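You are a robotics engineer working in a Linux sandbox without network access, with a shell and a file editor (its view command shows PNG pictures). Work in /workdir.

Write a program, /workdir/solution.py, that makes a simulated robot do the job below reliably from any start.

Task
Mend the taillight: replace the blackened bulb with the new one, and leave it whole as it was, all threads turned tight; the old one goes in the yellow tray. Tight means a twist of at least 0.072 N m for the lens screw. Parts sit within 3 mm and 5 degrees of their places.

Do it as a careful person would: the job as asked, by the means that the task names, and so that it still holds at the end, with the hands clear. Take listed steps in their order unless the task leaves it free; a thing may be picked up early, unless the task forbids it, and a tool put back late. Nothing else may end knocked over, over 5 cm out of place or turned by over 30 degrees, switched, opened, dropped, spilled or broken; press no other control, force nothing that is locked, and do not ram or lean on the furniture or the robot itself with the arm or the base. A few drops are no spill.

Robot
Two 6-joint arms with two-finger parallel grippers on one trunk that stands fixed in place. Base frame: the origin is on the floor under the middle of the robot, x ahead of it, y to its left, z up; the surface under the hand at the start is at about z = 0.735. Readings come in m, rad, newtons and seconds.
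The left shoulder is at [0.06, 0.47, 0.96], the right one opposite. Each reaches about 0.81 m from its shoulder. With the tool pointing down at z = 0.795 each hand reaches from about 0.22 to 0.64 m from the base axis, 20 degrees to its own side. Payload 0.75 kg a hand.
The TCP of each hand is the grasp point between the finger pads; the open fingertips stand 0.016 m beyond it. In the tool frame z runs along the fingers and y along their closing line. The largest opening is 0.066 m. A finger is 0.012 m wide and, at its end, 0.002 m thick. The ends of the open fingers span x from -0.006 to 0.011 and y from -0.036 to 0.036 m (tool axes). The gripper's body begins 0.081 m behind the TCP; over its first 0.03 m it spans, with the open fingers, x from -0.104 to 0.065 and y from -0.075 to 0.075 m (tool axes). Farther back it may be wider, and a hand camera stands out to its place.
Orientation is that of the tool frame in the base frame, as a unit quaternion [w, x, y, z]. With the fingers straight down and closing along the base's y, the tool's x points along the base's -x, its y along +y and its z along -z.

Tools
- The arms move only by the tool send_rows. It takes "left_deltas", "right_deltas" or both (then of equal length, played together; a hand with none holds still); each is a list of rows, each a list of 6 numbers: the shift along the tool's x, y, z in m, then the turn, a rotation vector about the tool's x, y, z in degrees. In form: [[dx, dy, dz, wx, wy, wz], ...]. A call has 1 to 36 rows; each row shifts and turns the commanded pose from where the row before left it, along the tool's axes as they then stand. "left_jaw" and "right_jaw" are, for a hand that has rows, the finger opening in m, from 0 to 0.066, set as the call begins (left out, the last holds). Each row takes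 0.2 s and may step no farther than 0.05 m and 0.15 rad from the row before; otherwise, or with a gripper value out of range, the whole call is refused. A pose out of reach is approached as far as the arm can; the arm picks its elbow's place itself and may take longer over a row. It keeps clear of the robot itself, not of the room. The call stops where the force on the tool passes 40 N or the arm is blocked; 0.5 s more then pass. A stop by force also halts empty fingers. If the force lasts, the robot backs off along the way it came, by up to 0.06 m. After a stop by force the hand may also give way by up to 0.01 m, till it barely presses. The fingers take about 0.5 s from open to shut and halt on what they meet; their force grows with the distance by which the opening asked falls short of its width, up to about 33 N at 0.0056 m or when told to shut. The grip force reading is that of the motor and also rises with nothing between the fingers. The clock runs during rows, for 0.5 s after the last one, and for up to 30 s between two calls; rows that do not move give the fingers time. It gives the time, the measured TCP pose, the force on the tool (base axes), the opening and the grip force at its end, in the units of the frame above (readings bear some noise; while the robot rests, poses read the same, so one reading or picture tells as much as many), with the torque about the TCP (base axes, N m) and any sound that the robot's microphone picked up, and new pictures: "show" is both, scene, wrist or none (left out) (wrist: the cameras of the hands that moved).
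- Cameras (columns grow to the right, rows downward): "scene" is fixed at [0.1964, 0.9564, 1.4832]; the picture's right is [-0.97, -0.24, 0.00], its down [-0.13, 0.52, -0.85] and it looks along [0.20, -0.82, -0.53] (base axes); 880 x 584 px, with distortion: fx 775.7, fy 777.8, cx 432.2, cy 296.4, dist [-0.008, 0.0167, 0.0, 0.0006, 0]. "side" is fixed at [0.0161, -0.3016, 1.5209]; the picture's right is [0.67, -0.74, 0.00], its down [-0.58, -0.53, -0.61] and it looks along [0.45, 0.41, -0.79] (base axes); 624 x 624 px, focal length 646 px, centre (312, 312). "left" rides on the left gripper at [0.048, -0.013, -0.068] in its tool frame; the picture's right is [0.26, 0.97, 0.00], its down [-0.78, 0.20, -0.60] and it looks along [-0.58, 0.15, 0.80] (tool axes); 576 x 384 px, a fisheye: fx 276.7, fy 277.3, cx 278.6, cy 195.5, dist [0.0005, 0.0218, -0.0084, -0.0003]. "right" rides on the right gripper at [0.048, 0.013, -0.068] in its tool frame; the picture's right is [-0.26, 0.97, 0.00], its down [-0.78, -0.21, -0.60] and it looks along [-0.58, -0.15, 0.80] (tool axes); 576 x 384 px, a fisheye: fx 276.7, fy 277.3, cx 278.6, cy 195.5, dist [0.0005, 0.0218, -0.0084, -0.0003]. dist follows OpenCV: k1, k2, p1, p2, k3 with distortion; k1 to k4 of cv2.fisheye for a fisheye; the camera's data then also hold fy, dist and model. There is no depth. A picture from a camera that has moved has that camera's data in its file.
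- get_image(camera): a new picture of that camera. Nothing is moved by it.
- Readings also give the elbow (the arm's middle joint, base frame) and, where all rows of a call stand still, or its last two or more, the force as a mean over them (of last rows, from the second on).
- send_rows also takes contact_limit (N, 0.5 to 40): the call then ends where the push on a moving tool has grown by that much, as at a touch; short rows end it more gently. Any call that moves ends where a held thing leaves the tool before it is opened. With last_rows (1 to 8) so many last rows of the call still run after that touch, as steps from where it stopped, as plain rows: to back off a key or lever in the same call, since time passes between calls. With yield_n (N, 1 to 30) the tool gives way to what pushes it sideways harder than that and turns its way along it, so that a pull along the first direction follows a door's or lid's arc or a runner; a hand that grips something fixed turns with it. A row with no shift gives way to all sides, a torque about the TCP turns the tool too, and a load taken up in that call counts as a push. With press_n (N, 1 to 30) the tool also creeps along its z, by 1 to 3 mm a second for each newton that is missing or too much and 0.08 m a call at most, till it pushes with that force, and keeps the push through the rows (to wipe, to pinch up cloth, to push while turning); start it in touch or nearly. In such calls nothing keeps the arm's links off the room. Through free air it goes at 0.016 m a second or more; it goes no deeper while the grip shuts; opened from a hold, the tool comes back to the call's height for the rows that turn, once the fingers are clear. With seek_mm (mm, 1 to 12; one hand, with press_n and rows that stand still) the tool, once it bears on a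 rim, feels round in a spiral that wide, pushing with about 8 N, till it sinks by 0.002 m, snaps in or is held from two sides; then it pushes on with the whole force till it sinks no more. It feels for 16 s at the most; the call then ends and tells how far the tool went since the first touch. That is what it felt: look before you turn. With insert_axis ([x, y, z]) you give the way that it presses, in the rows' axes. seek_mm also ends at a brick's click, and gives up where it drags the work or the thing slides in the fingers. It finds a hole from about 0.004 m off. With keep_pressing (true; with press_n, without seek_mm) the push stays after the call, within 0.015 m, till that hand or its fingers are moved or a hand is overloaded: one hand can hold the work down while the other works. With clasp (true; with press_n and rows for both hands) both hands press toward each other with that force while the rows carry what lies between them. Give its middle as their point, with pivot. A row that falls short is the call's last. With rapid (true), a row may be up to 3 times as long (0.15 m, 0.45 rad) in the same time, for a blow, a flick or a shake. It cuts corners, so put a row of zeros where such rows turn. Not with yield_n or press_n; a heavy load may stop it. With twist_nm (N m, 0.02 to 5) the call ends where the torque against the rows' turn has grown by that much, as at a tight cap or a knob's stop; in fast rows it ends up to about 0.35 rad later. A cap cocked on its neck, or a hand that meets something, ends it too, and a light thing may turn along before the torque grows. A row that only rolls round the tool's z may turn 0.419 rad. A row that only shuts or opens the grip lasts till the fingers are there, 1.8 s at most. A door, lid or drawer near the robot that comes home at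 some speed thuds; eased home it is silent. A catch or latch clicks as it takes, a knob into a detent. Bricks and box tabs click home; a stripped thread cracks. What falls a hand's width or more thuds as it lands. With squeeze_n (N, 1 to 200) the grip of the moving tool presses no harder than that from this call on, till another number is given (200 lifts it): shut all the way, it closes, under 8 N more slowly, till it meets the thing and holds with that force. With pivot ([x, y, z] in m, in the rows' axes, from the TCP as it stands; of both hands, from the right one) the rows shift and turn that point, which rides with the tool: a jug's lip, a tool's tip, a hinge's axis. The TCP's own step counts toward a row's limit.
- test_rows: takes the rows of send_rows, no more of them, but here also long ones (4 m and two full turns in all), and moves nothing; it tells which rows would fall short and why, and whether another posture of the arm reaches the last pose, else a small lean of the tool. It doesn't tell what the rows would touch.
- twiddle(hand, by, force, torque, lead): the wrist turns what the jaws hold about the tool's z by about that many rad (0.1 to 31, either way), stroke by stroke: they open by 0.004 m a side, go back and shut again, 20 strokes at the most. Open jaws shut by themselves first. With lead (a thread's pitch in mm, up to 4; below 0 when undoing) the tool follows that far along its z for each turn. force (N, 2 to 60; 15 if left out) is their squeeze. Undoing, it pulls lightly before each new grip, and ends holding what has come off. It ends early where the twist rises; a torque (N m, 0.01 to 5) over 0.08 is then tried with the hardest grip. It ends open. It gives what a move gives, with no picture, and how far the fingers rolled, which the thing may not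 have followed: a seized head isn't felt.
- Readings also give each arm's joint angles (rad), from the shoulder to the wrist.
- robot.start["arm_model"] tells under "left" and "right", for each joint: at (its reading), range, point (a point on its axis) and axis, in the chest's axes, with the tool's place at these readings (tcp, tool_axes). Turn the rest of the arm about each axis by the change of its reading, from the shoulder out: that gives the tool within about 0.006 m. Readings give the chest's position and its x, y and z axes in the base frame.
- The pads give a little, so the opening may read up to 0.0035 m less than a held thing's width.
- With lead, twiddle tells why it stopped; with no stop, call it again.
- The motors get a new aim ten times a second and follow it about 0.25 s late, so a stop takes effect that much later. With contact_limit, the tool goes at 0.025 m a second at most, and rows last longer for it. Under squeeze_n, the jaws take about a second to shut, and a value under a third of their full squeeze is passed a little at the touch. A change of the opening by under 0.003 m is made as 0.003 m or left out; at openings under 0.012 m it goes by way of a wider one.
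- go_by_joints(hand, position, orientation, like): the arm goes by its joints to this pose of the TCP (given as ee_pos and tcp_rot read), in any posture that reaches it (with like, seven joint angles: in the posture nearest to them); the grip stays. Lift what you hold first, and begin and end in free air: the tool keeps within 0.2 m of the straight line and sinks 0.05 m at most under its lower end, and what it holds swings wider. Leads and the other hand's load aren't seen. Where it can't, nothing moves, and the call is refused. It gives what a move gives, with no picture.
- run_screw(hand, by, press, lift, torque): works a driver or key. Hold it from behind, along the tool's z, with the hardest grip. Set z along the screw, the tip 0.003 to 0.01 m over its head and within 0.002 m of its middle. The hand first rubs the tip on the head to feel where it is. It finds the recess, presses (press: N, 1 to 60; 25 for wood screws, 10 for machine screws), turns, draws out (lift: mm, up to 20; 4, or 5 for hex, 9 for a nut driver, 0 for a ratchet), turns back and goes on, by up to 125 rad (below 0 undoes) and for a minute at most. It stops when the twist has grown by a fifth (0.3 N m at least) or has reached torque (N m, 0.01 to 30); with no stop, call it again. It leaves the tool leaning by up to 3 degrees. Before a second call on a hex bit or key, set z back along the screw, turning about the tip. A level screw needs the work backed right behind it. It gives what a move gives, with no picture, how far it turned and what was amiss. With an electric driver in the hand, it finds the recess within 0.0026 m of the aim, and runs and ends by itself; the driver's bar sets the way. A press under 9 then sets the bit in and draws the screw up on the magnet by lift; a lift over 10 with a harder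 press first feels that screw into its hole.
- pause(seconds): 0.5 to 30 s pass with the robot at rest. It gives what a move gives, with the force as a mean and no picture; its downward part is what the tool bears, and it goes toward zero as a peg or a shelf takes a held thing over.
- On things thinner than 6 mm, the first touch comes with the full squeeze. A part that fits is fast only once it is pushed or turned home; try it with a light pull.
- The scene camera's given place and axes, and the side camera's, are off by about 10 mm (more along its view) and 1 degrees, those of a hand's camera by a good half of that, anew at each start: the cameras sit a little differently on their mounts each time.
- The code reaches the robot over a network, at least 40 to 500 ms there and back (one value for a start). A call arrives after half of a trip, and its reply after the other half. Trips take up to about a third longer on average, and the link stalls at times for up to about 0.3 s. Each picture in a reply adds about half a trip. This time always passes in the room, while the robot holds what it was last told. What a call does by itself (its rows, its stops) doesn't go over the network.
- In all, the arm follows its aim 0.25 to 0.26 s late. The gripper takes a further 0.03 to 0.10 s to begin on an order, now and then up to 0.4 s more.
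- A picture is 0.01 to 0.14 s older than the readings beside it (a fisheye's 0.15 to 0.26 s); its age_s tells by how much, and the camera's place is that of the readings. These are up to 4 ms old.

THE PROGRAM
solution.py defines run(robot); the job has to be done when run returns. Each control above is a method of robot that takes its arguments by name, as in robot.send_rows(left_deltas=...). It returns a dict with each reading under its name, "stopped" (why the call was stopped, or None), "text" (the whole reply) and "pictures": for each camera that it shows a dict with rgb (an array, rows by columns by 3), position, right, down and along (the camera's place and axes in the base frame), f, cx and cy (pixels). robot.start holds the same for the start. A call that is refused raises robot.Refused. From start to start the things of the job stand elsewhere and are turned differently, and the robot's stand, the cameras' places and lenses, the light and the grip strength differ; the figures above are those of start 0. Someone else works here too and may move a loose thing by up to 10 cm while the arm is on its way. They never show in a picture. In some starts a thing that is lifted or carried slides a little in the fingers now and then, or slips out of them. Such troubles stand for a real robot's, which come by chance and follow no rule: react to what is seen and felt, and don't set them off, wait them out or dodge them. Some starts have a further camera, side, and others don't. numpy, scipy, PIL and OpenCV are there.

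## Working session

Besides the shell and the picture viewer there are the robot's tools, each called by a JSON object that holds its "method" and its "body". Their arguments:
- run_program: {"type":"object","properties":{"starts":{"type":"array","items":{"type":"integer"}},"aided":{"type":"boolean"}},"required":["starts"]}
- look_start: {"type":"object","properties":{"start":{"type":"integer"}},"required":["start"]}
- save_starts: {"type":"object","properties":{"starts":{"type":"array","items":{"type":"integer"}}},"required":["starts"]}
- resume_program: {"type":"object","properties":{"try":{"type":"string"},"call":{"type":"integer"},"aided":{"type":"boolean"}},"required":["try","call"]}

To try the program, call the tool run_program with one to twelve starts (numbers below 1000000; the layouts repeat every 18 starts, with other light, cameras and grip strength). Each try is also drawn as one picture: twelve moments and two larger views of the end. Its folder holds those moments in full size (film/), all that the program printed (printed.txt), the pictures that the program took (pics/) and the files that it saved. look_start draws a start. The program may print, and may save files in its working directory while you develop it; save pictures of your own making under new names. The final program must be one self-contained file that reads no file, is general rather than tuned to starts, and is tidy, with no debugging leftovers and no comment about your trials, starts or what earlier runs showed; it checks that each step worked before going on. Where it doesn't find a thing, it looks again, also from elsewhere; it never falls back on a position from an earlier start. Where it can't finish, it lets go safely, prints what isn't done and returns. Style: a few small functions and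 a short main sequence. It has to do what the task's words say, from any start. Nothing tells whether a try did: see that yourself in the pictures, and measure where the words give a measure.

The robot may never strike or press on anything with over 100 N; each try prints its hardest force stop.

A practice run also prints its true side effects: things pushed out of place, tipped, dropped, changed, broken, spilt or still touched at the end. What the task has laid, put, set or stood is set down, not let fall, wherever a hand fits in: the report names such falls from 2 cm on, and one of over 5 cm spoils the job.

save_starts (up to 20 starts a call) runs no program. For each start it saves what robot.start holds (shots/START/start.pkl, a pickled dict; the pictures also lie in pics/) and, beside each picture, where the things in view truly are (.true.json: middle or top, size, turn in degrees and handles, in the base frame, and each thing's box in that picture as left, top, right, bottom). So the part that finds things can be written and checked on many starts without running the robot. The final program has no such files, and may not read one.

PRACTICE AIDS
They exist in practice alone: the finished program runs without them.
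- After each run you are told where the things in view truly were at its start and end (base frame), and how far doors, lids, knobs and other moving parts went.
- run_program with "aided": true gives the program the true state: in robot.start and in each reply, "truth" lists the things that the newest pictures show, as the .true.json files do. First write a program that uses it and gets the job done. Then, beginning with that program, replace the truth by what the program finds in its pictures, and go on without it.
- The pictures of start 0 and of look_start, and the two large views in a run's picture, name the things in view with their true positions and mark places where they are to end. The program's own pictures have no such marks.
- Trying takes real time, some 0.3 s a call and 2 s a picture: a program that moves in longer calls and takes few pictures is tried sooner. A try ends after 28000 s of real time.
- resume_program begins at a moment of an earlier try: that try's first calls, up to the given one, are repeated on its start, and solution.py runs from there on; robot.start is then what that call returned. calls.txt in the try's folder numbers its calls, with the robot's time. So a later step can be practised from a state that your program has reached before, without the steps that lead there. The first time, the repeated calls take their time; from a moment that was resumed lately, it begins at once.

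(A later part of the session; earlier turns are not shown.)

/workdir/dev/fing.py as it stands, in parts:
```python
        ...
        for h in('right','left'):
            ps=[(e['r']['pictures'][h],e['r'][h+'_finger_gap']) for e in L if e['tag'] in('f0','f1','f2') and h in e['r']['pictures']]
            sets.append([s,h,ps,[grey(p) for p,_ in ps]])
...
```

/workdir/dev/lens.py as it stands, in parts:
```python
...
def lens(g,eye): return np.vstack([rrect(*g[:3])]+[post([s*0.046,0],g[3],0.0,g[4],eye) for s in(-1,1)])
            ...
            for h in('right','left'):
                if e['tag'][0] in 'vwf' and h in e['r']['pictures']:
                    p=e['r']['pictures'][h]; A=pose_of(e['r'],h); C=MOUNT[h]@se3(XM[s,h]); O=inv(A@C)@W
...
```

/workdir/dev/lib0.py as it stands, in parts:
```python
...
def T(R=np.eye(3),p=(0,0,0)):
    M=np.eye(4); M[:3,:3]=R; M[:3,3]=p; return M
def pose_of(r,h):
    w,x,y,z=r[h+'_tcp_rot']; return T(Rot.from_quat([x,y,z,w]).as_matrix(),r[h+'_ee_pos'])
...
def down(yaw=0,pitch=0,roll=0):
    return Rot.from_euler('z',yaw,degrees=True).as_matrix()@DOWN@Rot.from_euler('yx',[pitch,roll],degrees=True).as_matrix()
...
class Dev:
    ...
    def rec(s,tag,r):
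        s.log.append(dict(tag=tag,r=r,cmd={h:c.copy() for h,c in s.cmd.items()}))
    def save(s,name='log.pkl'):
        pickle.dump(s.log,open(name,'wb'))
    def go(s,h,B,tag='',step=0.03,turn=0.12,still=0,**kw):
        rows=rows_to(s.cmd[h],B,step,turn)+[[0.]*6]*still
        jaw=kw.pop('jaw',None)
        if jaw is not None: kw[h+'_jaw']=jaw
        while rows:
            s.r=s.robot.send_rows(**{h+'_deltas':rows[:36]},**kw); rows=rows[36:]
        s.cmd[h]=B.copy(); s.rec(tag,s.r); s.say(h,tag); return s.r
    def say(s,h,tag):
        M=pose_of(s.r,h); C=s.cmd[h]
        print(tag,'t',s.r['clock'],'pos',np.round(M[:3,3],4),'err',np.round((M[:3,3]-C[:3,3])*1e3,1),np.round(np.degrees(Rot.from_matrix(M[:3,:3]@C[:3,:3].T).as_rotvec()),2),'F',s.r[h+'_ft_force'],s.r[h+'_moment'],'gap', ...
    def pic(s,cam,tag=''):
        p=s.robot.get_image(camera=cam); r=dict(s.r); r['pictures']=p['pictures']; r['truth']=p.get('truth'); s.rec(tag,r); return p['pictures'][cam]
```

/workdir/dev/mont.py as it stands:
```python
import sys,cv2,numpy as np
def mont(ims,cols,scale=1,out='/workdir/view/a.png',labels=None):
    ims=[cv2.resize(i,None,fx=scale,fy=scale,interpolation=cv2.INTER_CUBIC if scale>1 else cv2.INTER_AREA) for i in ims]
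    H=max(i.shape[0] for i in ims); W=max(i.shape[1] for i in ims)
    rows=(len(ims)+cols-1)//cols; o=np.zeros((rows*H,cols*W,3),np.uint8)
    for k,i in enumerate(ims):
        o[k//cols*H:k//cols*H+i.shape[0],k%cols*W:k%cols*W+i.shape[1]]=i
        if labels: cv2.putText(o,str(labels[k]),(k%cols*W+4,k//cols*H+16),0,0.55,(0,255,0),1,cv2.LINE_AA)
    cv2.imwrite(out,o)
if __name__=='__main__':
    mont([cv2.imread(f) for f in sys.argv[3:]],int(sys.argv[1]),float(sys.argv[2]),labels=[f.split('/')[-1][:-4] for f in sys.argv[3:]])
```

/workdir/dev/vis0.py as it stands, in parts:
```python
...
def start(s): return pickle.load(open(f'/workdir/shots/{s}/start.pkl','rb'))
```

View /workdir/view/a.png

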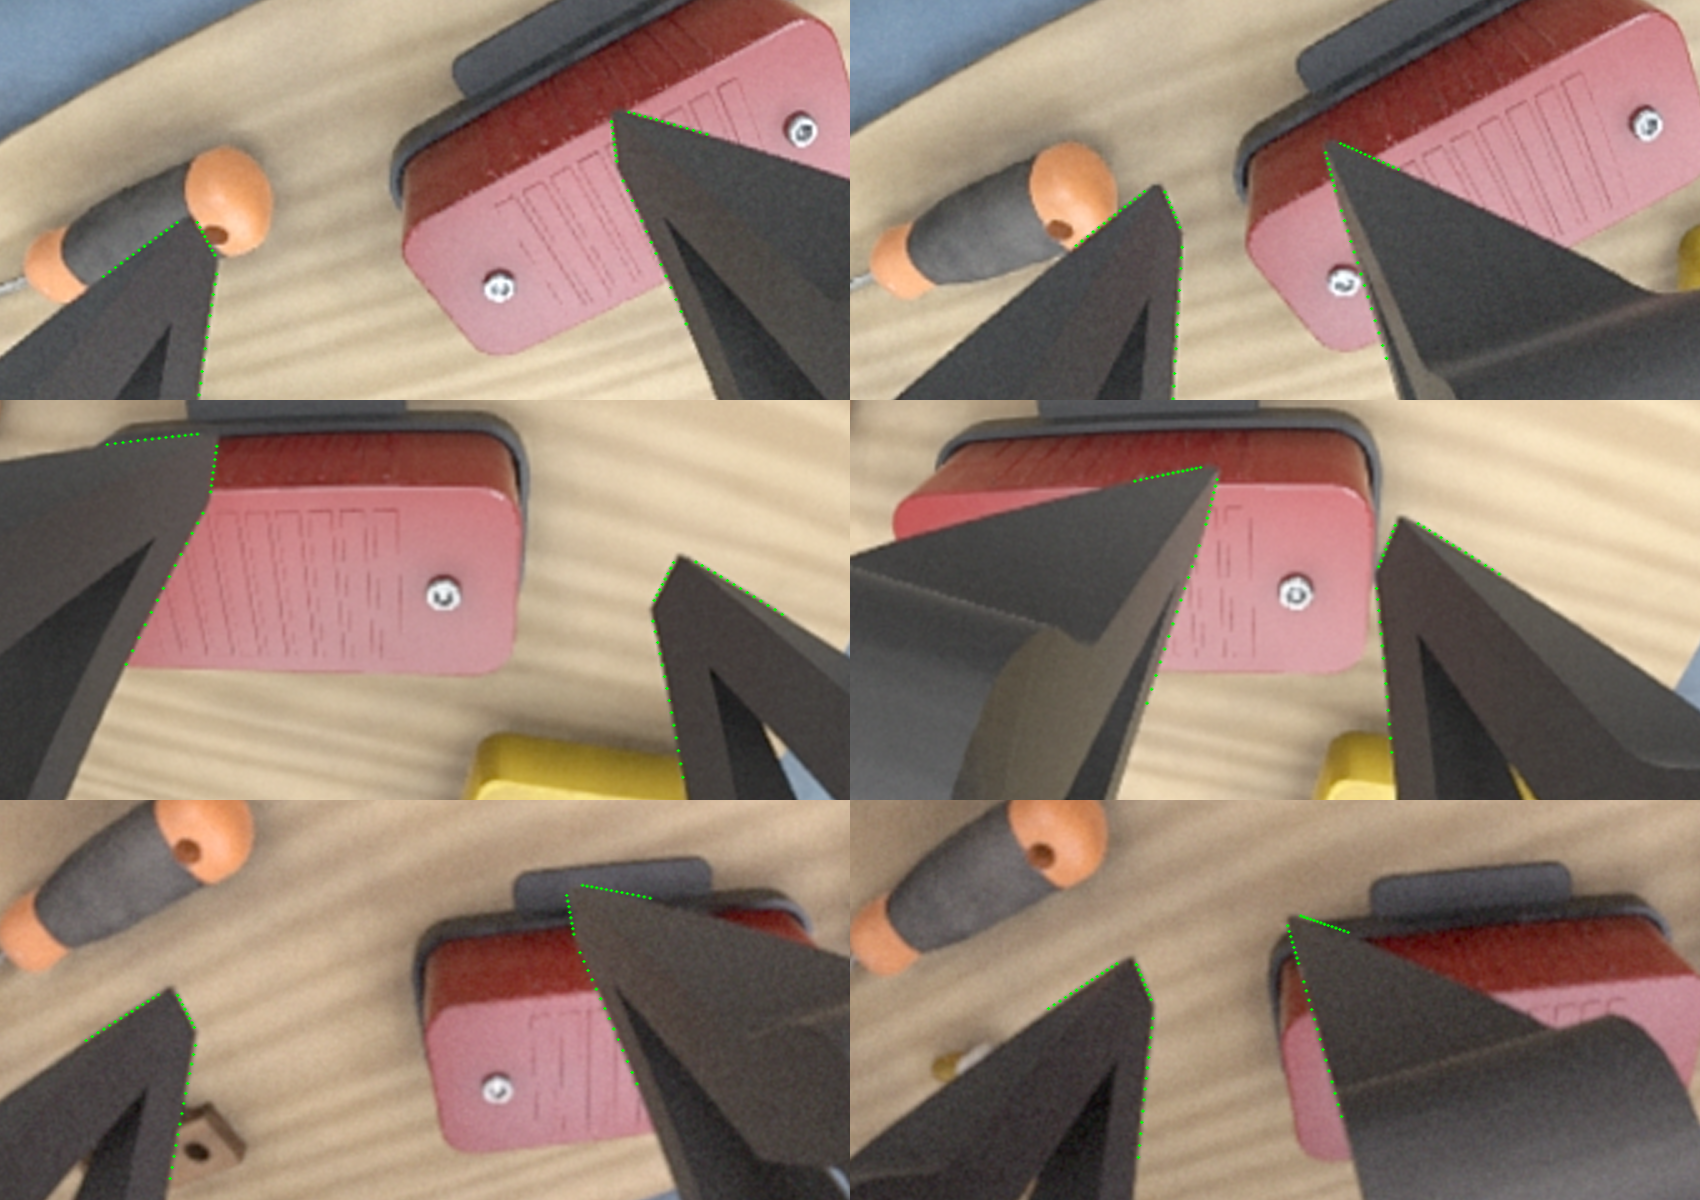

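```bash
cd /workdir/dev; sed -i "s/if e\['tag'\]\[0\] in 'vwf' and/if e['tag'][:1] in ('v','w') and/" lens.py
sed -i "s/for e in L if e\['tag'\] in('f0','f1','f2') and h in e\['r'\]\['pictures'\]\]/for e in L if e['tag'] in('f0','f1','f2','v0','v2','v4','v5') and h in e['r']['pictures']][::-1]/; s/^G0=.*/G0=np.array([-0.0049,0.0049,0.0019,-0.35,0.21,0.425,0.0,0.094])/" fing.py; python3 fing.py | tail -13;  time python3 lens.py
```

```text
2 [-0.0049  0.0049  0.0021 -0.3462  0.2124  0.4063 -0.      0.0933] 0.09970561699598614
2 [-0.0049  0.0049  0.0021 -0.3465  0.2127  0.4054 -0.      0.0933] 0.10109983117250414
[[  2.333   -3.1649  -7.2754   1.7486   8.9011  12.5865]
 [ -3.6299   5.4111   4.0015   3.9049   0.1675  -8.8604]
 [  8.4316   2.0509 -11.6144   7.4472   1.3964   3.3999]
 [  0.8786  -1.1969  -3.7955   0.7965   0.029    2.1913]
 [  2.543    1.4644   2.3297  -9.1873   8.6632  14.8275]
 [ -1.8196   5.729   -2.9173  -0.0546   0.9768  -3.8711]
 [ -0.572    1.7824  -3.4578   8.9969   3.0902  -1.2055]
 [  1.9966   4.6335  -6.2943  -1.4651   1.4119  -8.6906]
 [  4.4094   1.5697  -1.2949  -3.2178   3.6042   1.3284]
 [ -0.4926   6.3019   8.4381   4.5673   8.0688  -0.629 ]]
[ 1.4078  2.4581 -2.188   1.3536  3.6309  1.1077] [3.2317 2.9377 5.5566 5.0477 3.3914 7.4498]
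[64.8059 27.8644 11.4186  3.9683  4.1191]
[64.7201 27.7951 11.1846  3.7874  4.4837]
[64.6934 27.7822 11.0965  3.7011  4.6652]
[64.6626 27.7688 11.0309  3.6341  4.7778]
[64.635  27.7566 10.9987  3.5887  4.8399]
5 right v0 0.79 97 [ 0.  -2.5  2.4] [ 0.7  1.5 -1.8]
5 right v1 0.8 69 [-1.5 -2.1  3.1] [ 0.2  2.7 -2. ]
5 right v2 0.91 104 [-3.2 -5.9  1.3] [ 0.5  2.2 -1.9]
5 right v3 0.82 79 [-2.3 -8.6  0.8] [ 1.   2.  -1.8]
5 right v4 0.9 105 [ 0.2 -9.6  3. ] [ 0.2  1.9 -2. ]
5 right v5 0.84 79 [ 4.7 -7.7  6. ] [-1.1  2.6 -1.7]
5 right w 0.97 115 [-10.7  -7.8   0.2] [ 1.6 -0.2 -1.2]
5 right w 0.74 116 [-6.1 -5.   5.3] [ 1.5  0.4 -1.1]
5 right w 0.87 101 [-4.6 -6.8  0.2] [ 0.5  1.9 -1.6]
5 left v0 0.91 69 [ -3.1 -11.3   9.1] [-3.9  0.7  0.1]
5 left v1 0.71 83 [ -3.3 -10.3   4.9] [-1.7  2.9  0.5]
5 left v2 0.88 81 [-7.3 -6.7  5. ] [-3.   1.1 -0.1]
5 left v3 0.9 81 [-6.9 -4.   4.4] [-2.9  0.2  0. ]
5 left v4 0.84 109 [-4.2 -3.9  6.1] [-1.8 -0.3 -0.7]
5 left v5 0.71 87 [-4.7 -3.2  0.9] [-4.8 -1.1  0.8]
5 left w 0.92 106 [-14.5  -5.8   3.1] [-2.9 -1.9 -0.9]
5 left w 0.91 85 [-13.6  -7.6   7.1] [-2.4 -3.9 -0.4]
5 left w 0.78 78 [-9.2 -5.5  0.9] [-3.1  0.7 -0.9]
6 right v0 0.64 64 [ 0.5 -3.  -0.3] [-1.3  1.7 -6. ]
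6 right v1 0.9 73 [ 0.9 -3.8  2.4] [-0.5  3.1 -6.5]
6 right v2 0.87 94 [-1.  -6.1  2.1] [-0.4  2.8 -6.4]
6 right v3 0.84 58 [-0.4 -9.4  1.2] [ 0.2  2.4 -6.2]
6 right v4 0.82 112 [  2.7 -10.7   2.2] [ 0.1  3.1 -6.5]
6 right v5 0.83 75 [ 1.1 -8.1  8.1] [-1.7 -1.2 -6.3]
6 right w 0.89 115 [-3.4 -6.5  1.2] [ 0.   2.  -5.5]
6 right w 0.89 104 [-4.5 -6.3  5.9] [-0.   0.7 -5.2]
6 right w 0.82 95 [-2.1 -6.5  1.8] [-0.3  1.2 -6.1]
6 left v0 0.78 101 [ -5.3 -19.6   1.8] [-4.9 -2.5 -3.1]
6 left v1 0.81 89 [ -9.5 -19.8   1. ] [-4.  -4.3 -2.9]
6 left v2 0.81 112 [-10.2 -16.7   1.1] [-4.4 -3.9 -2.9]
6 left v3 0.9 86 [ -9.2 -14.4   0.8] [-4.6 -4.1 -2.9]
6 left v4 0.91 90 [ -6.7 -14.1   1.2] [-4.3 -4.  -2.8]
6 left v5 0.95 97 [ -4.6 -15.8   0.3] [-4.9 -3.6 -2.9]
6 left w 0.87 115 [-10.7 -15.6   0.3] [-4.5 -4.5 -2.9]
6 left w 0.93 116 [-12.2 -12.6  -3.4] [-3.8 -5.3 -1.6]
6 left w 0.78 97 [-10.6 -15.2  -4.4] [-4.7 -2.9 -3.9]
11 right v0 0.75 77 [ 1.4  2.8 -0.8] [-0.8 -0.9  4. ]
11 right v1 0.8 66 [-1.1  2.7 -0. ] [-1.  -0.6  3.9]
11 right v2 0.87 93 [-2.3 -1.1 -1.4] [-0.8 -0.9  4.1]
11 right v3 0.88 77 [-1.  -3.5 -1.4] [-0.7 -1.   3.9]
11 right v4 0.87 110 [ 1.2 -4.6  0.2] [-0.9 -1.6  3.8]
11 right v5 0.73 97 [ 4.1 -2.3 -1.4] [-0.8 -0.6  4. ]
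11 right w 0.97 96 [-7.5 -5.1 -2.7] [ 0.9 -3.1  4. ]
11 right w 0.75 100 [-10.1  -2.1   1.4] [ 0.8 -5.9  3.4]
11 right w 0.84 80 [-1.8 -1.  -1.1] [-0.5  0.   3.7]
11 left v0 0.85 65 [-0.5 -7.2  0.8] [ 0.3 -1.9 -1.5]
11 left v1 0.89 91 [-3.5 -5.4 -1.4] [ 0.2 -1.3 -1.7]
11 left v2 0.84 81 [-4.5 -2.4 -1.8] [-0.2 -1.3 -1.7]
11 left v3 0.91 85 [-3.6 -0.6 -1.1] [ 0.5 -1.4 -1.4]
11 left v4 0.9 107 [-0.2  0.9 -1.3] [-0.2 -0.9 -1.6]
11 left v5 0.92 88 [ 2.  -0.9 -1.5] [-0.2 -1.  -1.8]
11 left w 0.91 106 [-9.8 -2.2 -3.2] [-0.2 -3.2 -1.8]
real	1m19.278s
user	1m18.301s
sys	0m0.960s
```

View /workdir/view/a.png

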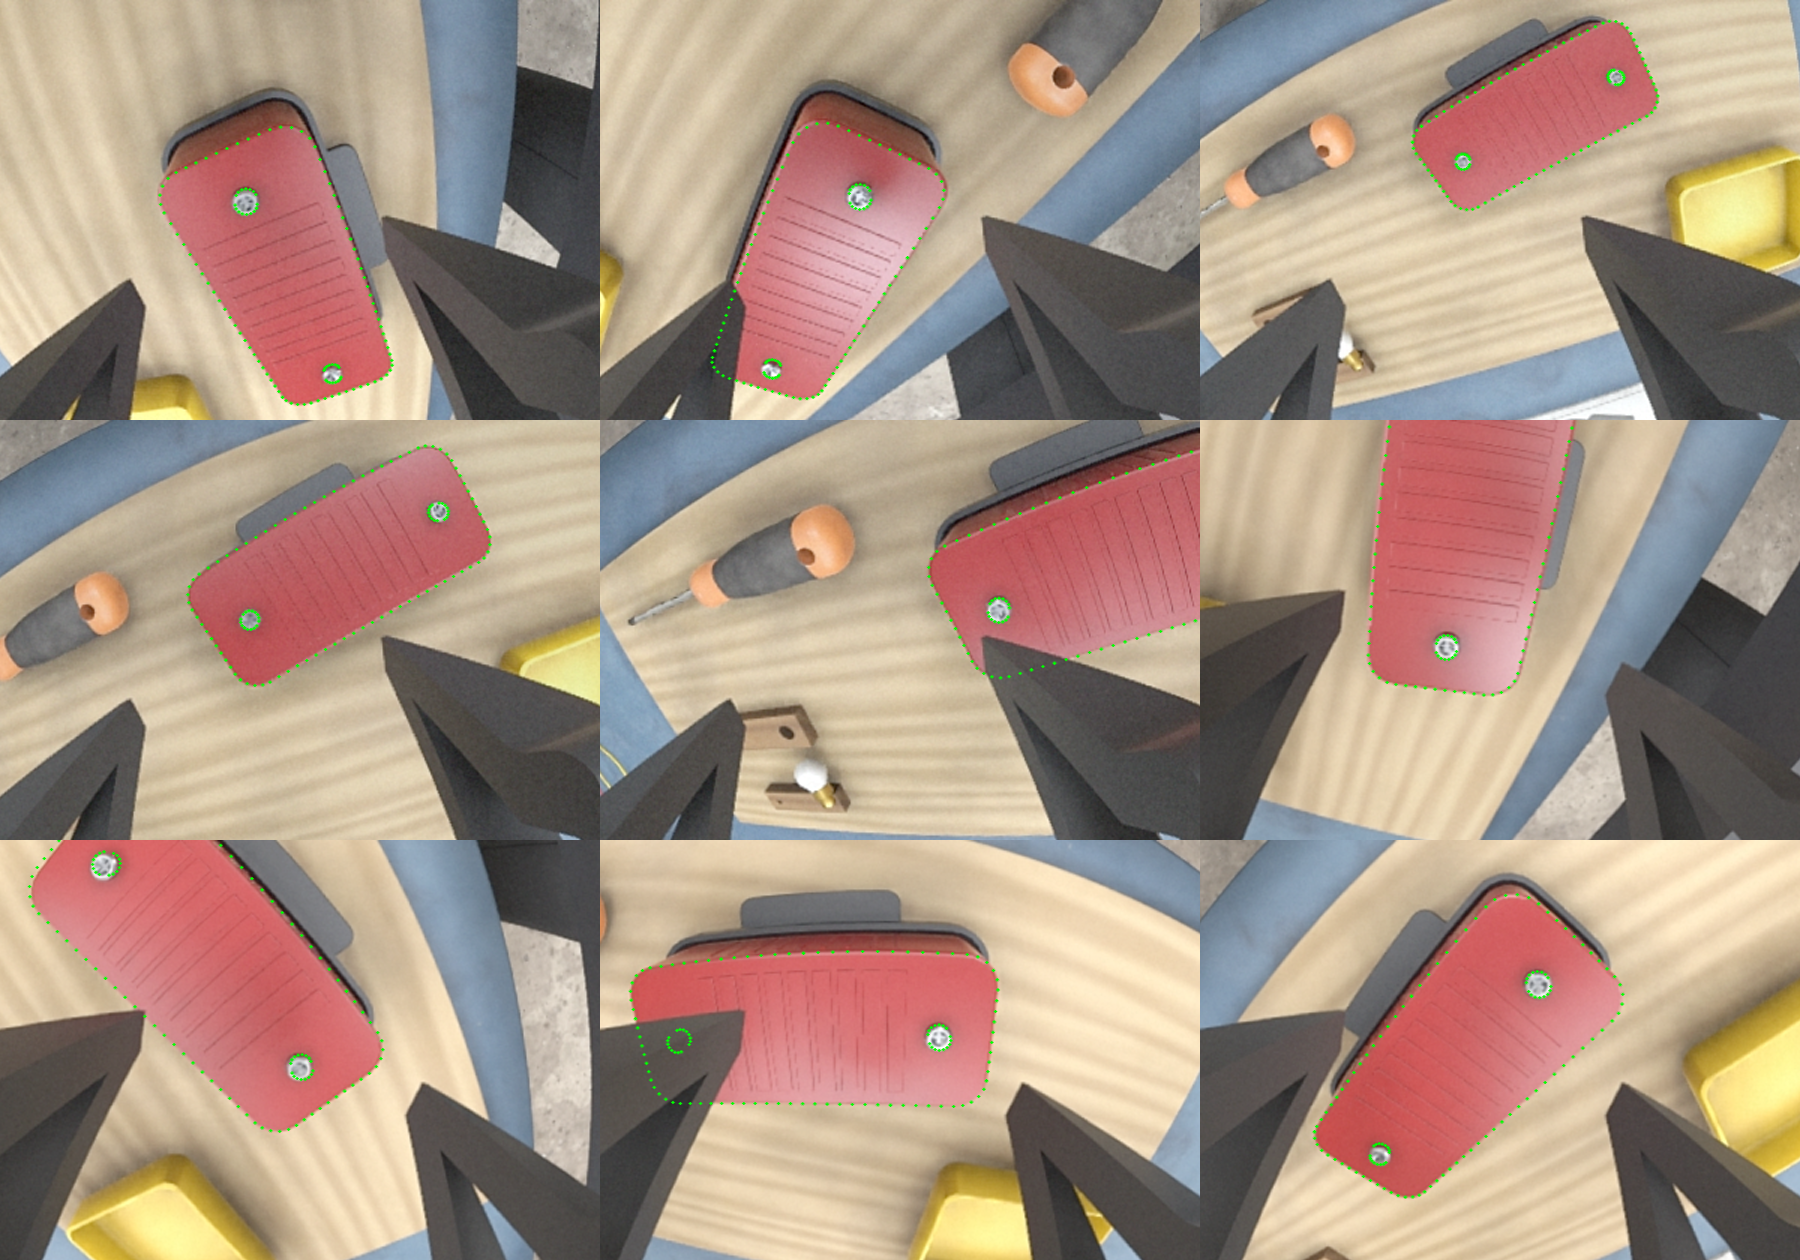

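```bash
cd /workdir/dev; cat > a3.py <<'EOF'
from lens import *
g,D=pickle.load(open('lens.pkl','rb'))
out=[]
for s in(5,6,11,12,16):
  for h in('right','left'):
    S=[d for d in D if d['s']==s and d['h']==h and d['tag'][0]=='v' and d['fit']>0.78]
    sg=1 if h=='right' else -1
    pts=[xf(d['C']@d['O'],[0.046*sg,0,0]) for d in S]; nr=[(d['C']@d['O'])[:3,2] for d in S]
    def f(x):
        R=[]
        for d,p,n in zip(S,pts,nr):
            A=d['A']@se3([x[0],x[1],0,x[2],x[3],0]); R+=list((xf(A,p)-x[4:7])*1e3)+list((A[:3,:3]@n)[:2]*50-x[7:9]*50)
        return R
    o=least_squares(f,np.r_[0,0,0,0,xf(S[0]['A'],pts[0]),0,0],loss='soft_l1',f_scale=0.3)
    d=S[0]; print(s,h,len(S),np.round(o.x[:4]*1e3,2),np.round(np.sqrt(np.mean(o.fun**2)),2)); out.append(o.x[:4])
print(np.median(out,0)*1e3)
EOF
python3 a3.py
```

```text
5 right 6 [ 3.78 -0.12 -4.02  2.03] 0.89
5 left 4 [ 3.84 -0.04 -4.22 11.95] 0.85
6 right 5 [ 3.54  0.21 -1.23 -1.92] 1.38
6 left 6 [ 3.18 -0.37 -6.23 -3.17] 0.3
11 right 4 [3.69 0.44 4.08 1.96] 0.39
11 left 6 [ 3.73 -0.05  1.64 -3.12] 0.48
12 right 3 [ 3.2  -0.2  -2.49  2.42] 0.2
12 left 4 [ 3.85 -0.38 -2.8  -8.92] 0.25
16 right 4 [  3.95   0.31   2.65 -10.12] 0.26
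16 left 6 [ 3.86  0.16  0.99 -6.12] 1.47
[ 3.7553 -0.0453 -1.8591 -2.5234]
```

```bash
cd /workdir
cat > dev/lib1.py <<'EOF'
import cv2
from scipy.ndimage import map_coordinates, gaussian_filter
from scipy.optimize import least_squares
np.set_printoptions(precision=4,suppress=True,linewidth=200)
inv=np.linalg.inv
def xf(M,P): return np.asarray(P)@M[:3,:3].T+M[:3,3]
def se3(v): return T(Rot.from_rotvec(v[3:6]).as_matrix(),v[:3])
def vec(M): return np.r_[M[:3,3],Rot.from_matrix(M[:3,:3]).as_rotvec()]
MOUNT={'right':se3([0.0475,0.0127,-0.068,-0.4479,-0.5828,1.7599]),'left':se3([0.0475,-0.0127,-0.068,-0.5436,-0.4177,1.2641])}
def proj(p,P):
    r=np.hypot(P[...,0],P[...,1])+1e-12; t=np.arctan2(r,P[...,2]); k=p['dist']
    s=t*(1+k[0]*t**2+k[1]*t**4+k[2]*t**6+k[3]*t**8)/r
    return np.stack([p['f']*P[...,0]*s+p['cx'],p['fy']*P[...,1]*s+p['cy']],-1)
def seg(a,b,n,lo=0.1,hi=0.9):
    a,b=np.array(a,float),np.array(b,float); t=np.linspace(lo,hi,n)[:,None]; P=a+(b-a)*t
    return np.stack([P,P+(b-a)/np.linalg.norm(b-a)*1e-4],1)
def finger(gap):
    out=[]
    for s in(-1,1):
        y=gap/2; A=[-0.0012,s*y,0.016]; B=[0.0086,s*y,0.016]; A0=[-0.0109,s*(y+0.0026),-0.012]
        C=[0.0086,s*(y+0.0021),0.016]; D=[0.01243,s*(y+0.0094),-0.002]
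        E=np.vstack([seg(A0,A,14),seg(A,B,8,0.15,0.85),seg(C,D,14)])
        if s>0: E[:,1]=2*E[:,0]-E[:,1]
        out.append(E)
    return np.vstack(out)
def outline(p,E):
    uv=proj(p,E); t=uv[:,1]-uv[:,0]; t/=np.linalg.norm(t,axis=1)[:,None]+1e-12
    return uv[:,0],np.stack([-t[:,1],t[:,0]],1)
def findc(rgb,uv,n,L,sign=0):
    s=np.arange(-L-1,L+1.01,0.5); Q=uv[:,None]+n[:,None]*s[:,None]
    v=np.stack([map_coordinates(rgb[...,c],[Q[...,1],Q[...,0]],order=1,mode='nearest') for c in range(3)],-1); g=v[:,2:]-v[:,:-2]
    g=np.linalg.norm(g,axis=-1) if not sign else sign*g.sum(-1)/1.7
    k=np.argmax(g[:,1:-1],1)+1; i=np.arange(len(k)); a,b,c=g[i,k-1],g[i,k],g[i,k+1]
    off=s[k+1]+0.25*np.clip((a-c)/np.minimum(a-2*b+c,-1e-9),-1,1)
    return uv+n*off[:,None],b*((b>=a)&(b>=c))
def smooth(p): return gaussian_filter(p['rgb'].astype(float),(0.7,0.7,0))
def calib(h,shots):
    C=MOUNT[h]; a=np.arange(-0.018,0.0181,0.001); D=np.stack(np.meshgrid(a,a,a[::2]),-1).reshape(-1,3); sc=0
    for p,gap in shots:
        gy,gx=np.gradient(gaussian_filter(np.log(p['rgb'].max(2)+10.),1.5))
        Ec=xf(inv(C),finger(gap)); _,n=outline(p,Ec); uv=np.round(proj(p,Ec[None,:,0]-D[:,None])).astype(int)
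        u=np.clip(uv[...,0],0,575); v=np.clip(uv[...,1],0,383); sc=sc+np.clip(gx[v,u]*n[:,0]+gy[v,u]*n[:,1],-0.03,0.1).sum(1)
    x=np.r_[D[np.argmax(sc)],0,0,0]
    for L in(4,3,2,2):
        M=[]
        for p,gap in shots:
            uv,n=outline(p,xf(inv(C@se3(x)),finger(gap))); q,w=findc(smooth(p),uv,n,L,1); M.append((p,finger(gap)[:,0],q,n,np.clip(w/12,0,1)))
        o=least_squares(lambda x:np.concatenate([w*((proj(p,xf(inv(C@se3(x)),P))-q)*n).sum(1)/0.3 for p,P,q,n,w in M]+[x/0.007]),x,loss='soft_l1',x_scale=[1e-3]*3+[1e-2]*3); x=o.x
    print('calib',h,x*1e3,np.median(np.abs(o.fun))); return C@se3(x)
def rrect(a,b,r,z=0):
    P=[];Tn=[]
    for k,(sx,sy) in enumerate([(1,1),(-1,1),(-1,-1),(1,-1)]):
        for t in np.radians(90*k+np.linspace(0,90,6)[1:-1]):
            P.append([sx*(a-r)+r*np.cos(t),sy*(b-r)+r*np.sin(t),z]); Tn.append([-np.sin(t),np.cos(t),0])
        for t in np.linspace(-1,1,(24,10)[k%2]):
            P.append([[-t*(a-r),b,z],[-a,-t*(b-r),z],[t*(a-r),-b,z],[a,t*(b-r),z]][k]); Tn.append([[-1,0,0],[0,-1,0],[1,0,0],[0,1,0]][k])
    P=np.array(P); return np.stack([P,P+1e-4*np.array(Tn)],1)
def circ(c,r,n=16):
    t=np.arange(n)*2*np.pi/n; P=np.array(c)+r*np.stack([np.cos(t),np.sin(t),0*t],1); return np.stack([P,P+1e-4*np.stack([-np.sin(t),np.cos(t),0*t],1)],1)
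def clear(p):
    m=(gaussian_filter(p['rgb'].max(2).astype(float),1)<75).astype(np.uint8); m=cv2.morphologyEx(m,cv2.MORPH_OPEN,np.ones((3,3)))
    n,lab=cv2.connectedComponents(m); keep=np.unique(lab[-3]); m=np.isin(lab,keep[keep>0]).astype(np.uint8)
    m[:3]=1;m[-3:]=1;m[:,:3]=1;m[:,-3:]=1
    return cv2.dilate(m,np.ones((9,9)))==0
def inside(ok,uv):
    u=np.round(uv).astype(int); return ok[np.clip(u[:,1],0,ok.shape[0]-1),np.clip(u[:,0],0,ok.shape[1]-1)]
LENS=rrect(0.0649,0.0279,0.0115)
def fitobj(p,O,E,wide=0.03,tilt=0.03):
    rgb=smooth(p); ok=clear(p); gy,gx=[np.gradient(gaussian_filter(rgb,(1.5,1.5,0)),axis=a) for a in(0,1)]
    a=np.arange(-wide,wide+1e-4,0.001); best=(-1e9,); Dl=np.stack(np.meshgrid(a,a,[0]),-1).reshape(-1,3)
    for yaw in np.arange(-6,7,2) if wide>0.01 else (-1,0,1):
        for dz in np.linspace(-1,1,5)*wide/2.5:
            O1=O@se3([0,0,dz,0,0,np.radians(yaw)]); Ec=xf(O1,E); _,n=outline(p,Ec)
            uv=np.round(proj(p,Ec[None,::2,0]+(Dl@O1[:3,:3].T)[:,None])).astype(int); u=np.clip(uv[...,0],0,575); v=np.clip(uv[...,1],0,383); n=n[::2]
            sc=(np.minimum(np.linalg.norm(gx[v,u]*n[:,:1]+gy[v,u]*n[:,1:],axis=-1),10)*ok[v,u]).sum(1)
            if sc.max()>best[0]: best=(sc.max(),O1@T(p=Dl[np.argmax(sc)]))
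    O=best[1]; x=np.zeros(6)
    for L in(5,3,2,2):
        uv,n=outline(p,xf(O@se3(x),E)); q,w=findc(rgb,uv,n,L); w=np.clip(w/10,0,1)*inside(ok,uv)
        o=least_squares(lambda x:np.r_[w*((proj(p,xf(O@se3(x),E[:,0]))-q)*n).sum(1)/0.4,x/np.r_[0.02,0.02,0.02,tilt,tilt,0.1]],x,loss='soft_l1',x_scale=[1e-3]*3+[1e-2]*3); x=o.x
    return O@se3(x),((np.abs(o.fun[:-6])<2)&(w>0.3)).sum()/max((w>0).sum(),1)
class Dev1(Dev):
    def __init__(s,robot):
        super().__init__(robot); s.C={}; s.fix={h:(np.eye(3),np.zeros(3)) for h in('left','right')}
    def true(s,h):
        A=pose_of(s.r,h); R,t=s.fix[h]; return T(R@A[:3,:3],A[:3,3]+t)
    def toread(s,h,B):
        R,t=s.fix[h]; return T(R.T@B[:3,:3],B[:3,3]-t)
    def calibrate(s,h):
        sh=[]
        for jaw in(0.066,0.03):
            s.go(h,s.cmd[h],'jaw',jaw=jaw,still=3); sh.append((s.pic(h,'cal'),s.r[h+'_finger_gap']))
        s.C[h]=calib(h,sh)
    def look(s,h,W,E=LENS,wide=0.006,tag='look'):
        p=s.pic(h,tag); O,q=fitobj(p,inv(s.true(h)@s.C[h])@W,E,wide,0.1 if wide>0.01 else 0.02); Tt=W@inv(O)@inv(s.C[h]); A=pose_of(s.r,h)
        s.fix[h]=(Tt[:3,:3]@A[:3,:3].T,Tt[:3,3]-A[:3,3]); s.log[-1].update(O=O,C=s.C[h])
        print('look',round(q,2),'fix',np.round(s.fix[h][1]*1e3,1),np.round(np.degrees(Rot.from_matrix(s.fix[h][0]).as_rotvec()),1)); return Tt
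    def fine(s,h,B,n=3,**kw):
        B=s.toread(h,B)
        for i in range(n):
            A=pose_of(s.r,h); C=s.cmd[h]
            s.go(h,T(B[:3,:3]@A[:3,:3].T@C[:3,:3],C[:3,3]+B[:3,3]-A[:3,3]) if i or np.linalg.norm(B[:3,3]-A[:3,3])<0.02 else B,'fine',still=6,**kw)
            if np.linalg.norm(pose_of(s.r,h)[:3,3]-B[:3,3])<0.0007: break
        print('  miss',np.round((pose_of(s.r,h)[:3,3]-B[:3,3])*1e3,1))
    def call(s,name,h,**kw):
        s.r=getattr(s.robot,name)(hand=h,**kw); s.rec(name,s.r); s.say(h,name); print('   ',[l for l in s.r['text'].split('\n') if not l.startswith(('left_','right_','chest','clock'))])
    def truth(s,names=('lens','bulb','body')):
        s.pic('scene'); print([(t['name'],t['centre'],t['yaw'],t['tilt']) for t in s.log[-1]['r']['truth'] if any(n in t['name'] for n in names)])
def lens_pose(tr):
    t=[t for t in tr if t['name']=='red tail lens'][0]; return T(Rot.from_euler('z',t['yaw'],degrees=True).as_matrix(),t['centre'][:2]+[t['foot_top_z'][1]])
EOF
cat > dev/e4.py <<'EOF'
def run(robot):
    d=Dev1(robot); h='right'; W=lens_pose(robot.start['truth']); s=xf(W,[0.046,0,0])
    d.go('left',T(down(0),[0.28,0.33,1.0]),'park')
    d.go(h,T(down(0),[0.26,-0.02,0.83]),'c'); d.calibrate(h)
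    pickle.dump(d.C,open('/workdir/dev/C4.pkl','wb'))
    d.go(h,T(down(90),s+[0,0,0.07]),'over',jaw=0.04,still=3); d.look(h,W,wide=0.03)
    d.fine(h,T(down(90),s+[0,0,0.03])); d.look(h,W)
    d.fine(h,T(down(90),s+[0,0,0.024])); print(d.look(h,W)[:3,3]-s)
    d.fine(h,T(down(90),s+[0,0,0.017]),jaw=0.03); print(d.look(h,W)[:3,3]-s)
    d.go(h,d.cmd[h],'shut',jaw=0.017,still=3); d.pic(h)
    d.call('twiddle',h,by=-6.28,force=30,lead=-0.8); d.pic(h); d.truth()
    d.call('twiddle',h,by=-6.28,force=30,lead=-0.8); d.pic(h); d.truth()
    d.save()
EOF
cat dev/lib0.py dev/lib1.py dev/e4.py > solution.py
```

```text
(no output)
```

{"method": "run_program", "body": {"starts": [4], "aided": true}}

```text
start 4: the program ran to its end; ended at 74 s after 28 calls; force stops 0; side effects: tail screw1 is still touched; picture: runs/006_start4/film.png
truly, at the start (base frame, m): taillight body middle [0.385, -0.029, 0.767], turned -68.0 degrees; red tail lens middle [0.391, -0.026, 0.773], turned -68.0 degrees; new bulb middle [0.359, -0.168, 0.754], turned -135.0 degrees; lens screw middle [0.373, 0.016, 0.787], turned -68.0 degrees; lens screw middle [0.409, -0.069, 0.787], turned -68.0 degrees; yellow tray top [0.414, 0.129, 0.749], turned -90.0 degrees; orange cross screwdriver middle [0.263, -0.21, 0.76], turned -90.0 degrees; taillight parts board middle [0.354, -0.07, 0.746], turned -90.0 degrees; yellow tray middle [0.414, 0.129, 0.76], turned -90.0 degrees; taillight leaflet middle [0.685, -0.028, 0.868], turned -104.0 degrees
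truly, at the end (base frame, m): taillight body middle [0.382, -0.031, 0.767], turned -62.0 degrees; red tail lens middle [0.388, -0.028, 0.773], turned -62.0 degrees; new bulb middle [0.359, -0.168, 0.754], turned -135.0 degrees; lens screw middle [0.366, 0.013, 0.787], turned -62.0 degrees; lens screw middle [0.409, -0.069, 0.787], turned 78.0 degrees; yellow tray top [0.415, 0.129, 0.749], turned -90.0 degrees; taillight parts board middle [0.354, -0.07, 0.746], turned -90.0 degrees; yellow tray middle [0.415, 0.129, 0.76], turned -90.0 degrees; orange cross screwdriver middle [0.263, -0.21, 0.76], turned -90.0 degrees; taillight leaflet middle [0.685, -0.028, 0.868], turned -104.0 degrees; orange work shirt middle [0.589, 0.495, 0.781], its own corners (two of the hem, then the upper outer ends) [[0.549, 0.535, 0.737], [0.483, 0.46, 0.737], [0.605, 0.435, 0.736], [0.513, 0.601, 0.736]], the middle of its top edge [0.59, 0.497, 0.737], 12% lying open
5 pos [ 0.4094 -0.0729  0.8198] err [2.2 2.6 4.7] [ 0.34 -0.23  0.11] F [-2.2, -1.5, 1.7] [0.1, -0.04, 0.01] gap 0.0401 0.0 
fine t 20.6 pos [ 0.409  -0.0733  0.8182] err [1.6 1.9 1.2] [ 0.2  -0.01 -0.11] F [3.3, 2.5, 1.0] [-0.04, 0.1, -0.02] gap 0.0401 0.0 
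  miss [-0.6 -0.6 -3.5]
look 0.85 fix [-1.6  3.2  1.6] [0.3 1.4 2.9]
fine t 23.0 pos [ 0.4084 -0.0736  0.8184] err [0.2 0.2 2.2] [0.19 0.24 0.23] F [-4.3, -4.5, 0.7] [0.15, -0.06, -0.04] gap 0.0401 0.0 
fine t 25.1 pos [ 0.4099 -0.0729  0.8174] err [ 0.3 -0.8  2.2] [0.1  0.09 0.01] F [-4.9, -6.4, 1.2] [0.14, -0.03, -0.03] gap 0.0401 0.0 
fine t 27.2 pos [ 0.4099 -0.0725  0.8172] err [ 0.4 -1.4  2.1] [ 0.01 -0.06 -0.22] F [-4.8, -5.5, 1.3] [0.04, 0.06, -0.02] gap 0.0401 0.1 
  miss [ 0.1 -0.6 -0.2]
look 0.85 fix [-2.   3.2  1.6] [0.4 1.4 2.8]
[-0.0004 -0.0006  0.0238]
fine t 29.6 pos [ 0.4097 -0.0716  0.8118] err [-0.2 -1.1  3.4] [-0.17 -0.03 -0.32] F [-6.0, -6.9, 3.3] [-0.08, 0.21, -0.02] gap 0.0303 0.4 
fine t 31.7 pos [ 0.4102 -0.0707  0.8117] err [-0.3  0.   4.7] [-0.12 -0.09  0.06] F [-6.1, -7.0, 5.6] [-0.19, 0.13, 0.05] gap 0.0303 0.5 
fine t 33.8 pos [ 0.4106 -0.0704  0.8117] err [0.1 1.5 6. ] [ 0.01 -0.06  0.36] F [-4.1, -6.2, 5.9] [-0.13, 0.24, 0.0] gap 0.0303 0.7 
  miss [0.3 1.5 1.3]
look 0.85 fix [-4.6  2.7  1. ] [ 0.8 -1.1  2.3]
[-0.0022  0.001   0.0177]
shut t 35.6 pos [ 0.4118 -0.0699  0.8117] err [1.3 2.  6. ] [ 0.17 -0.39 -0.12] F [-1.1, -3.0, 4.0] [-0.11, 0.15, 0.01] gap 0.0173 0.5 
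twiddle t 70.3 pos [ 0.4133 -0.0691  0.816 ] err [ 2.8  2.8 10.3] [ -2.26   0.73 106.98] F [2.3, 2.2, 1.4] [-0.05, 0.14, -0.03] gap 0.0 26.4 the grip shut on nothing
    ['fingers rolled: -2.496', 'strokes: 3', 'stopped: the grip shut on nothing']
[('taillight body', [0.382, -0.031, 0.767], -62.0, 0), ('red tail lens', [0.388, -0.028, 0.773], -62.0, 0), ('new bulb', [0.359, -0.168, 0.754], -135.0, 78), ('lens screw', [0.366, 0.013, 0.787], -62.0, 0), ('lens screw', [0.409, -0.069, 0.787], 78.0, 0)]
twiddle t 73.1 pos [ 0.4131 -0.0694  0.8156] err [2.6 2.5 9.9] [ -2.26   0.73 106.98] F [2.0, 3.4, 2.1] [-0.08, 0.16, 0.0] gap 0.0 25.8 the jaws are shut, and hold nothing
    ['fingers rolled: 0.0', 'strokes: 0', 'stopped: the jaws are shut, and hold nothing']
[('taillight body', [0.382, -0.031, 0.767], -62.0, 0), ('red tail lens', [0.388, -0.028, 0.773], -62.0, 0), ('new bulb', [0.359, -0.168, 0.754], -135.0, 78), ('lens screw', [0.366, 0.013, 0.787], -62.0, 0), ('lens screw', [0.409, -0.069, 0.787], 78.0, 0)]
```

```bash
cd /workdir; cut -c1-170 runs/006_start4/printed.txt | head -14; cat runs/006_start4/calls.txt | tail -14; python3 dev/mont.py 2 1.3 $(ls runs/006_start4/pics/*_right.png | tail -4)
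```

```text
park t 2.4 pos [0.2806 0.3272 1.0009] err [ 0.6 -2.8  0.9] [-0.11  0.34  0.23] F [4.2, -3.2, 1.7] [0.15, 0.04, 0.01] gap 0.066 0.0 
c t 4.9 pos [ 0.2599 -0.0227  0.8304] err [-0.1 -2.7  0.4] [-0.57 -0.23  0.  ] F [-3.8, -7.4, 1.2] [-0.09, 0.06, -0.01] gap 0.066 0.0 
jaw t 6.4 pos [ 0.2605 -0.0219  0.8302] err [ 0.5 -1.9  0.2] [-0.46 -0.34  0.  ] F [-3.4, -7.2, 1.3] [-0.11, 0.1, -0.04] gap 0.066 0.0 
jaw t 8.4 pos [ 0.2607 -0.0214  0.8305] err [ 0.7 -1.4  0.5] [-0.34 -0.34  0.  ] F [-3.0, -4.1, 0.9] [-0.12, 0.13, 0.0] gap 0.0299 0.0 
calib right [ 0.9744  1.2265  4.6938 -1.7254 -1.2673  3.0019] 0.2857283352617056
over t 13.2 pos [ 0.4091 -0.0692  0.8675] err [ 0.9 -0.5  2.5] [-0.   -0.32 -0.4 ] F [-7.7, -8.1, -0.2] [0.16, -0.07, -0.05] gap 0.0401 0.1 
look 0.82 fix [-1.4  4.   3.3] [-0.3  1.2  2.3]
fine t 16.4 pos [ 0.4121 -0.0699  0.8282] err [2.5 2.8 6.5] [ 0.49 -0.44  0.34] F [0.8, 1.5, 2.6] [-0.08, 0.11, -0.04] gap 0.0401 0.1 
fine t 18.5 pos [ 0.4094 -0.0729  0.8198] err [2.2 2.6 4.7] [ 0.34 -0.23  0.11] F [-2.2, -1.5, 1.7] [0.1, -0.04, 0.01] gap 0.0401 0.0 
fine t 20.6 pos [ 0.409  -0.0733  0.8182] err [1.6 1.9 1.2] [ 0.2  -0.01 -0.11] F [3.3, 2.5, 1.0] [-0.04, 0.1, -0.02] gap 0.0401 0.0 
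  miss [-0.6 -0.6 -3.5]
look 0.85 fix [-1.6  3.2  1.6] [0.3 1.4 2.9]
fine t 23.0 pos [ 0.4084 -0.0736  0.8184] err [0.2 0.2 2.2] [0.19 0.24 0.23] F [-4.3, -4.5, 0.7] [0.15, -0.06, -0.04] gap 0.0401 0.0 
fine t 25.1 pos [ 0.4099 -0.0729  0.8174] err [ 0.3 -0.8  2.2] [0.1  0.09 0.01] F [-4.9, -6.4, 1.2] [0.14, -0.03, -0.03] gap 0.0401 0.0 
15 27.2 s send_rows
16 27.3 s get_image
17 29.6 s send_rows
18 31.7 s send_rows
19 33.8 s send_rows
20 33.9 s get_image
21 35.6 s send_rows
22 35.8 s get_image
23 70.3 s twiddle
24 70.5 s get_image
25 70.8 s get_image
26 73.1 s twiddle
27 73.3 s get_image
28 73.5 s get_image
```

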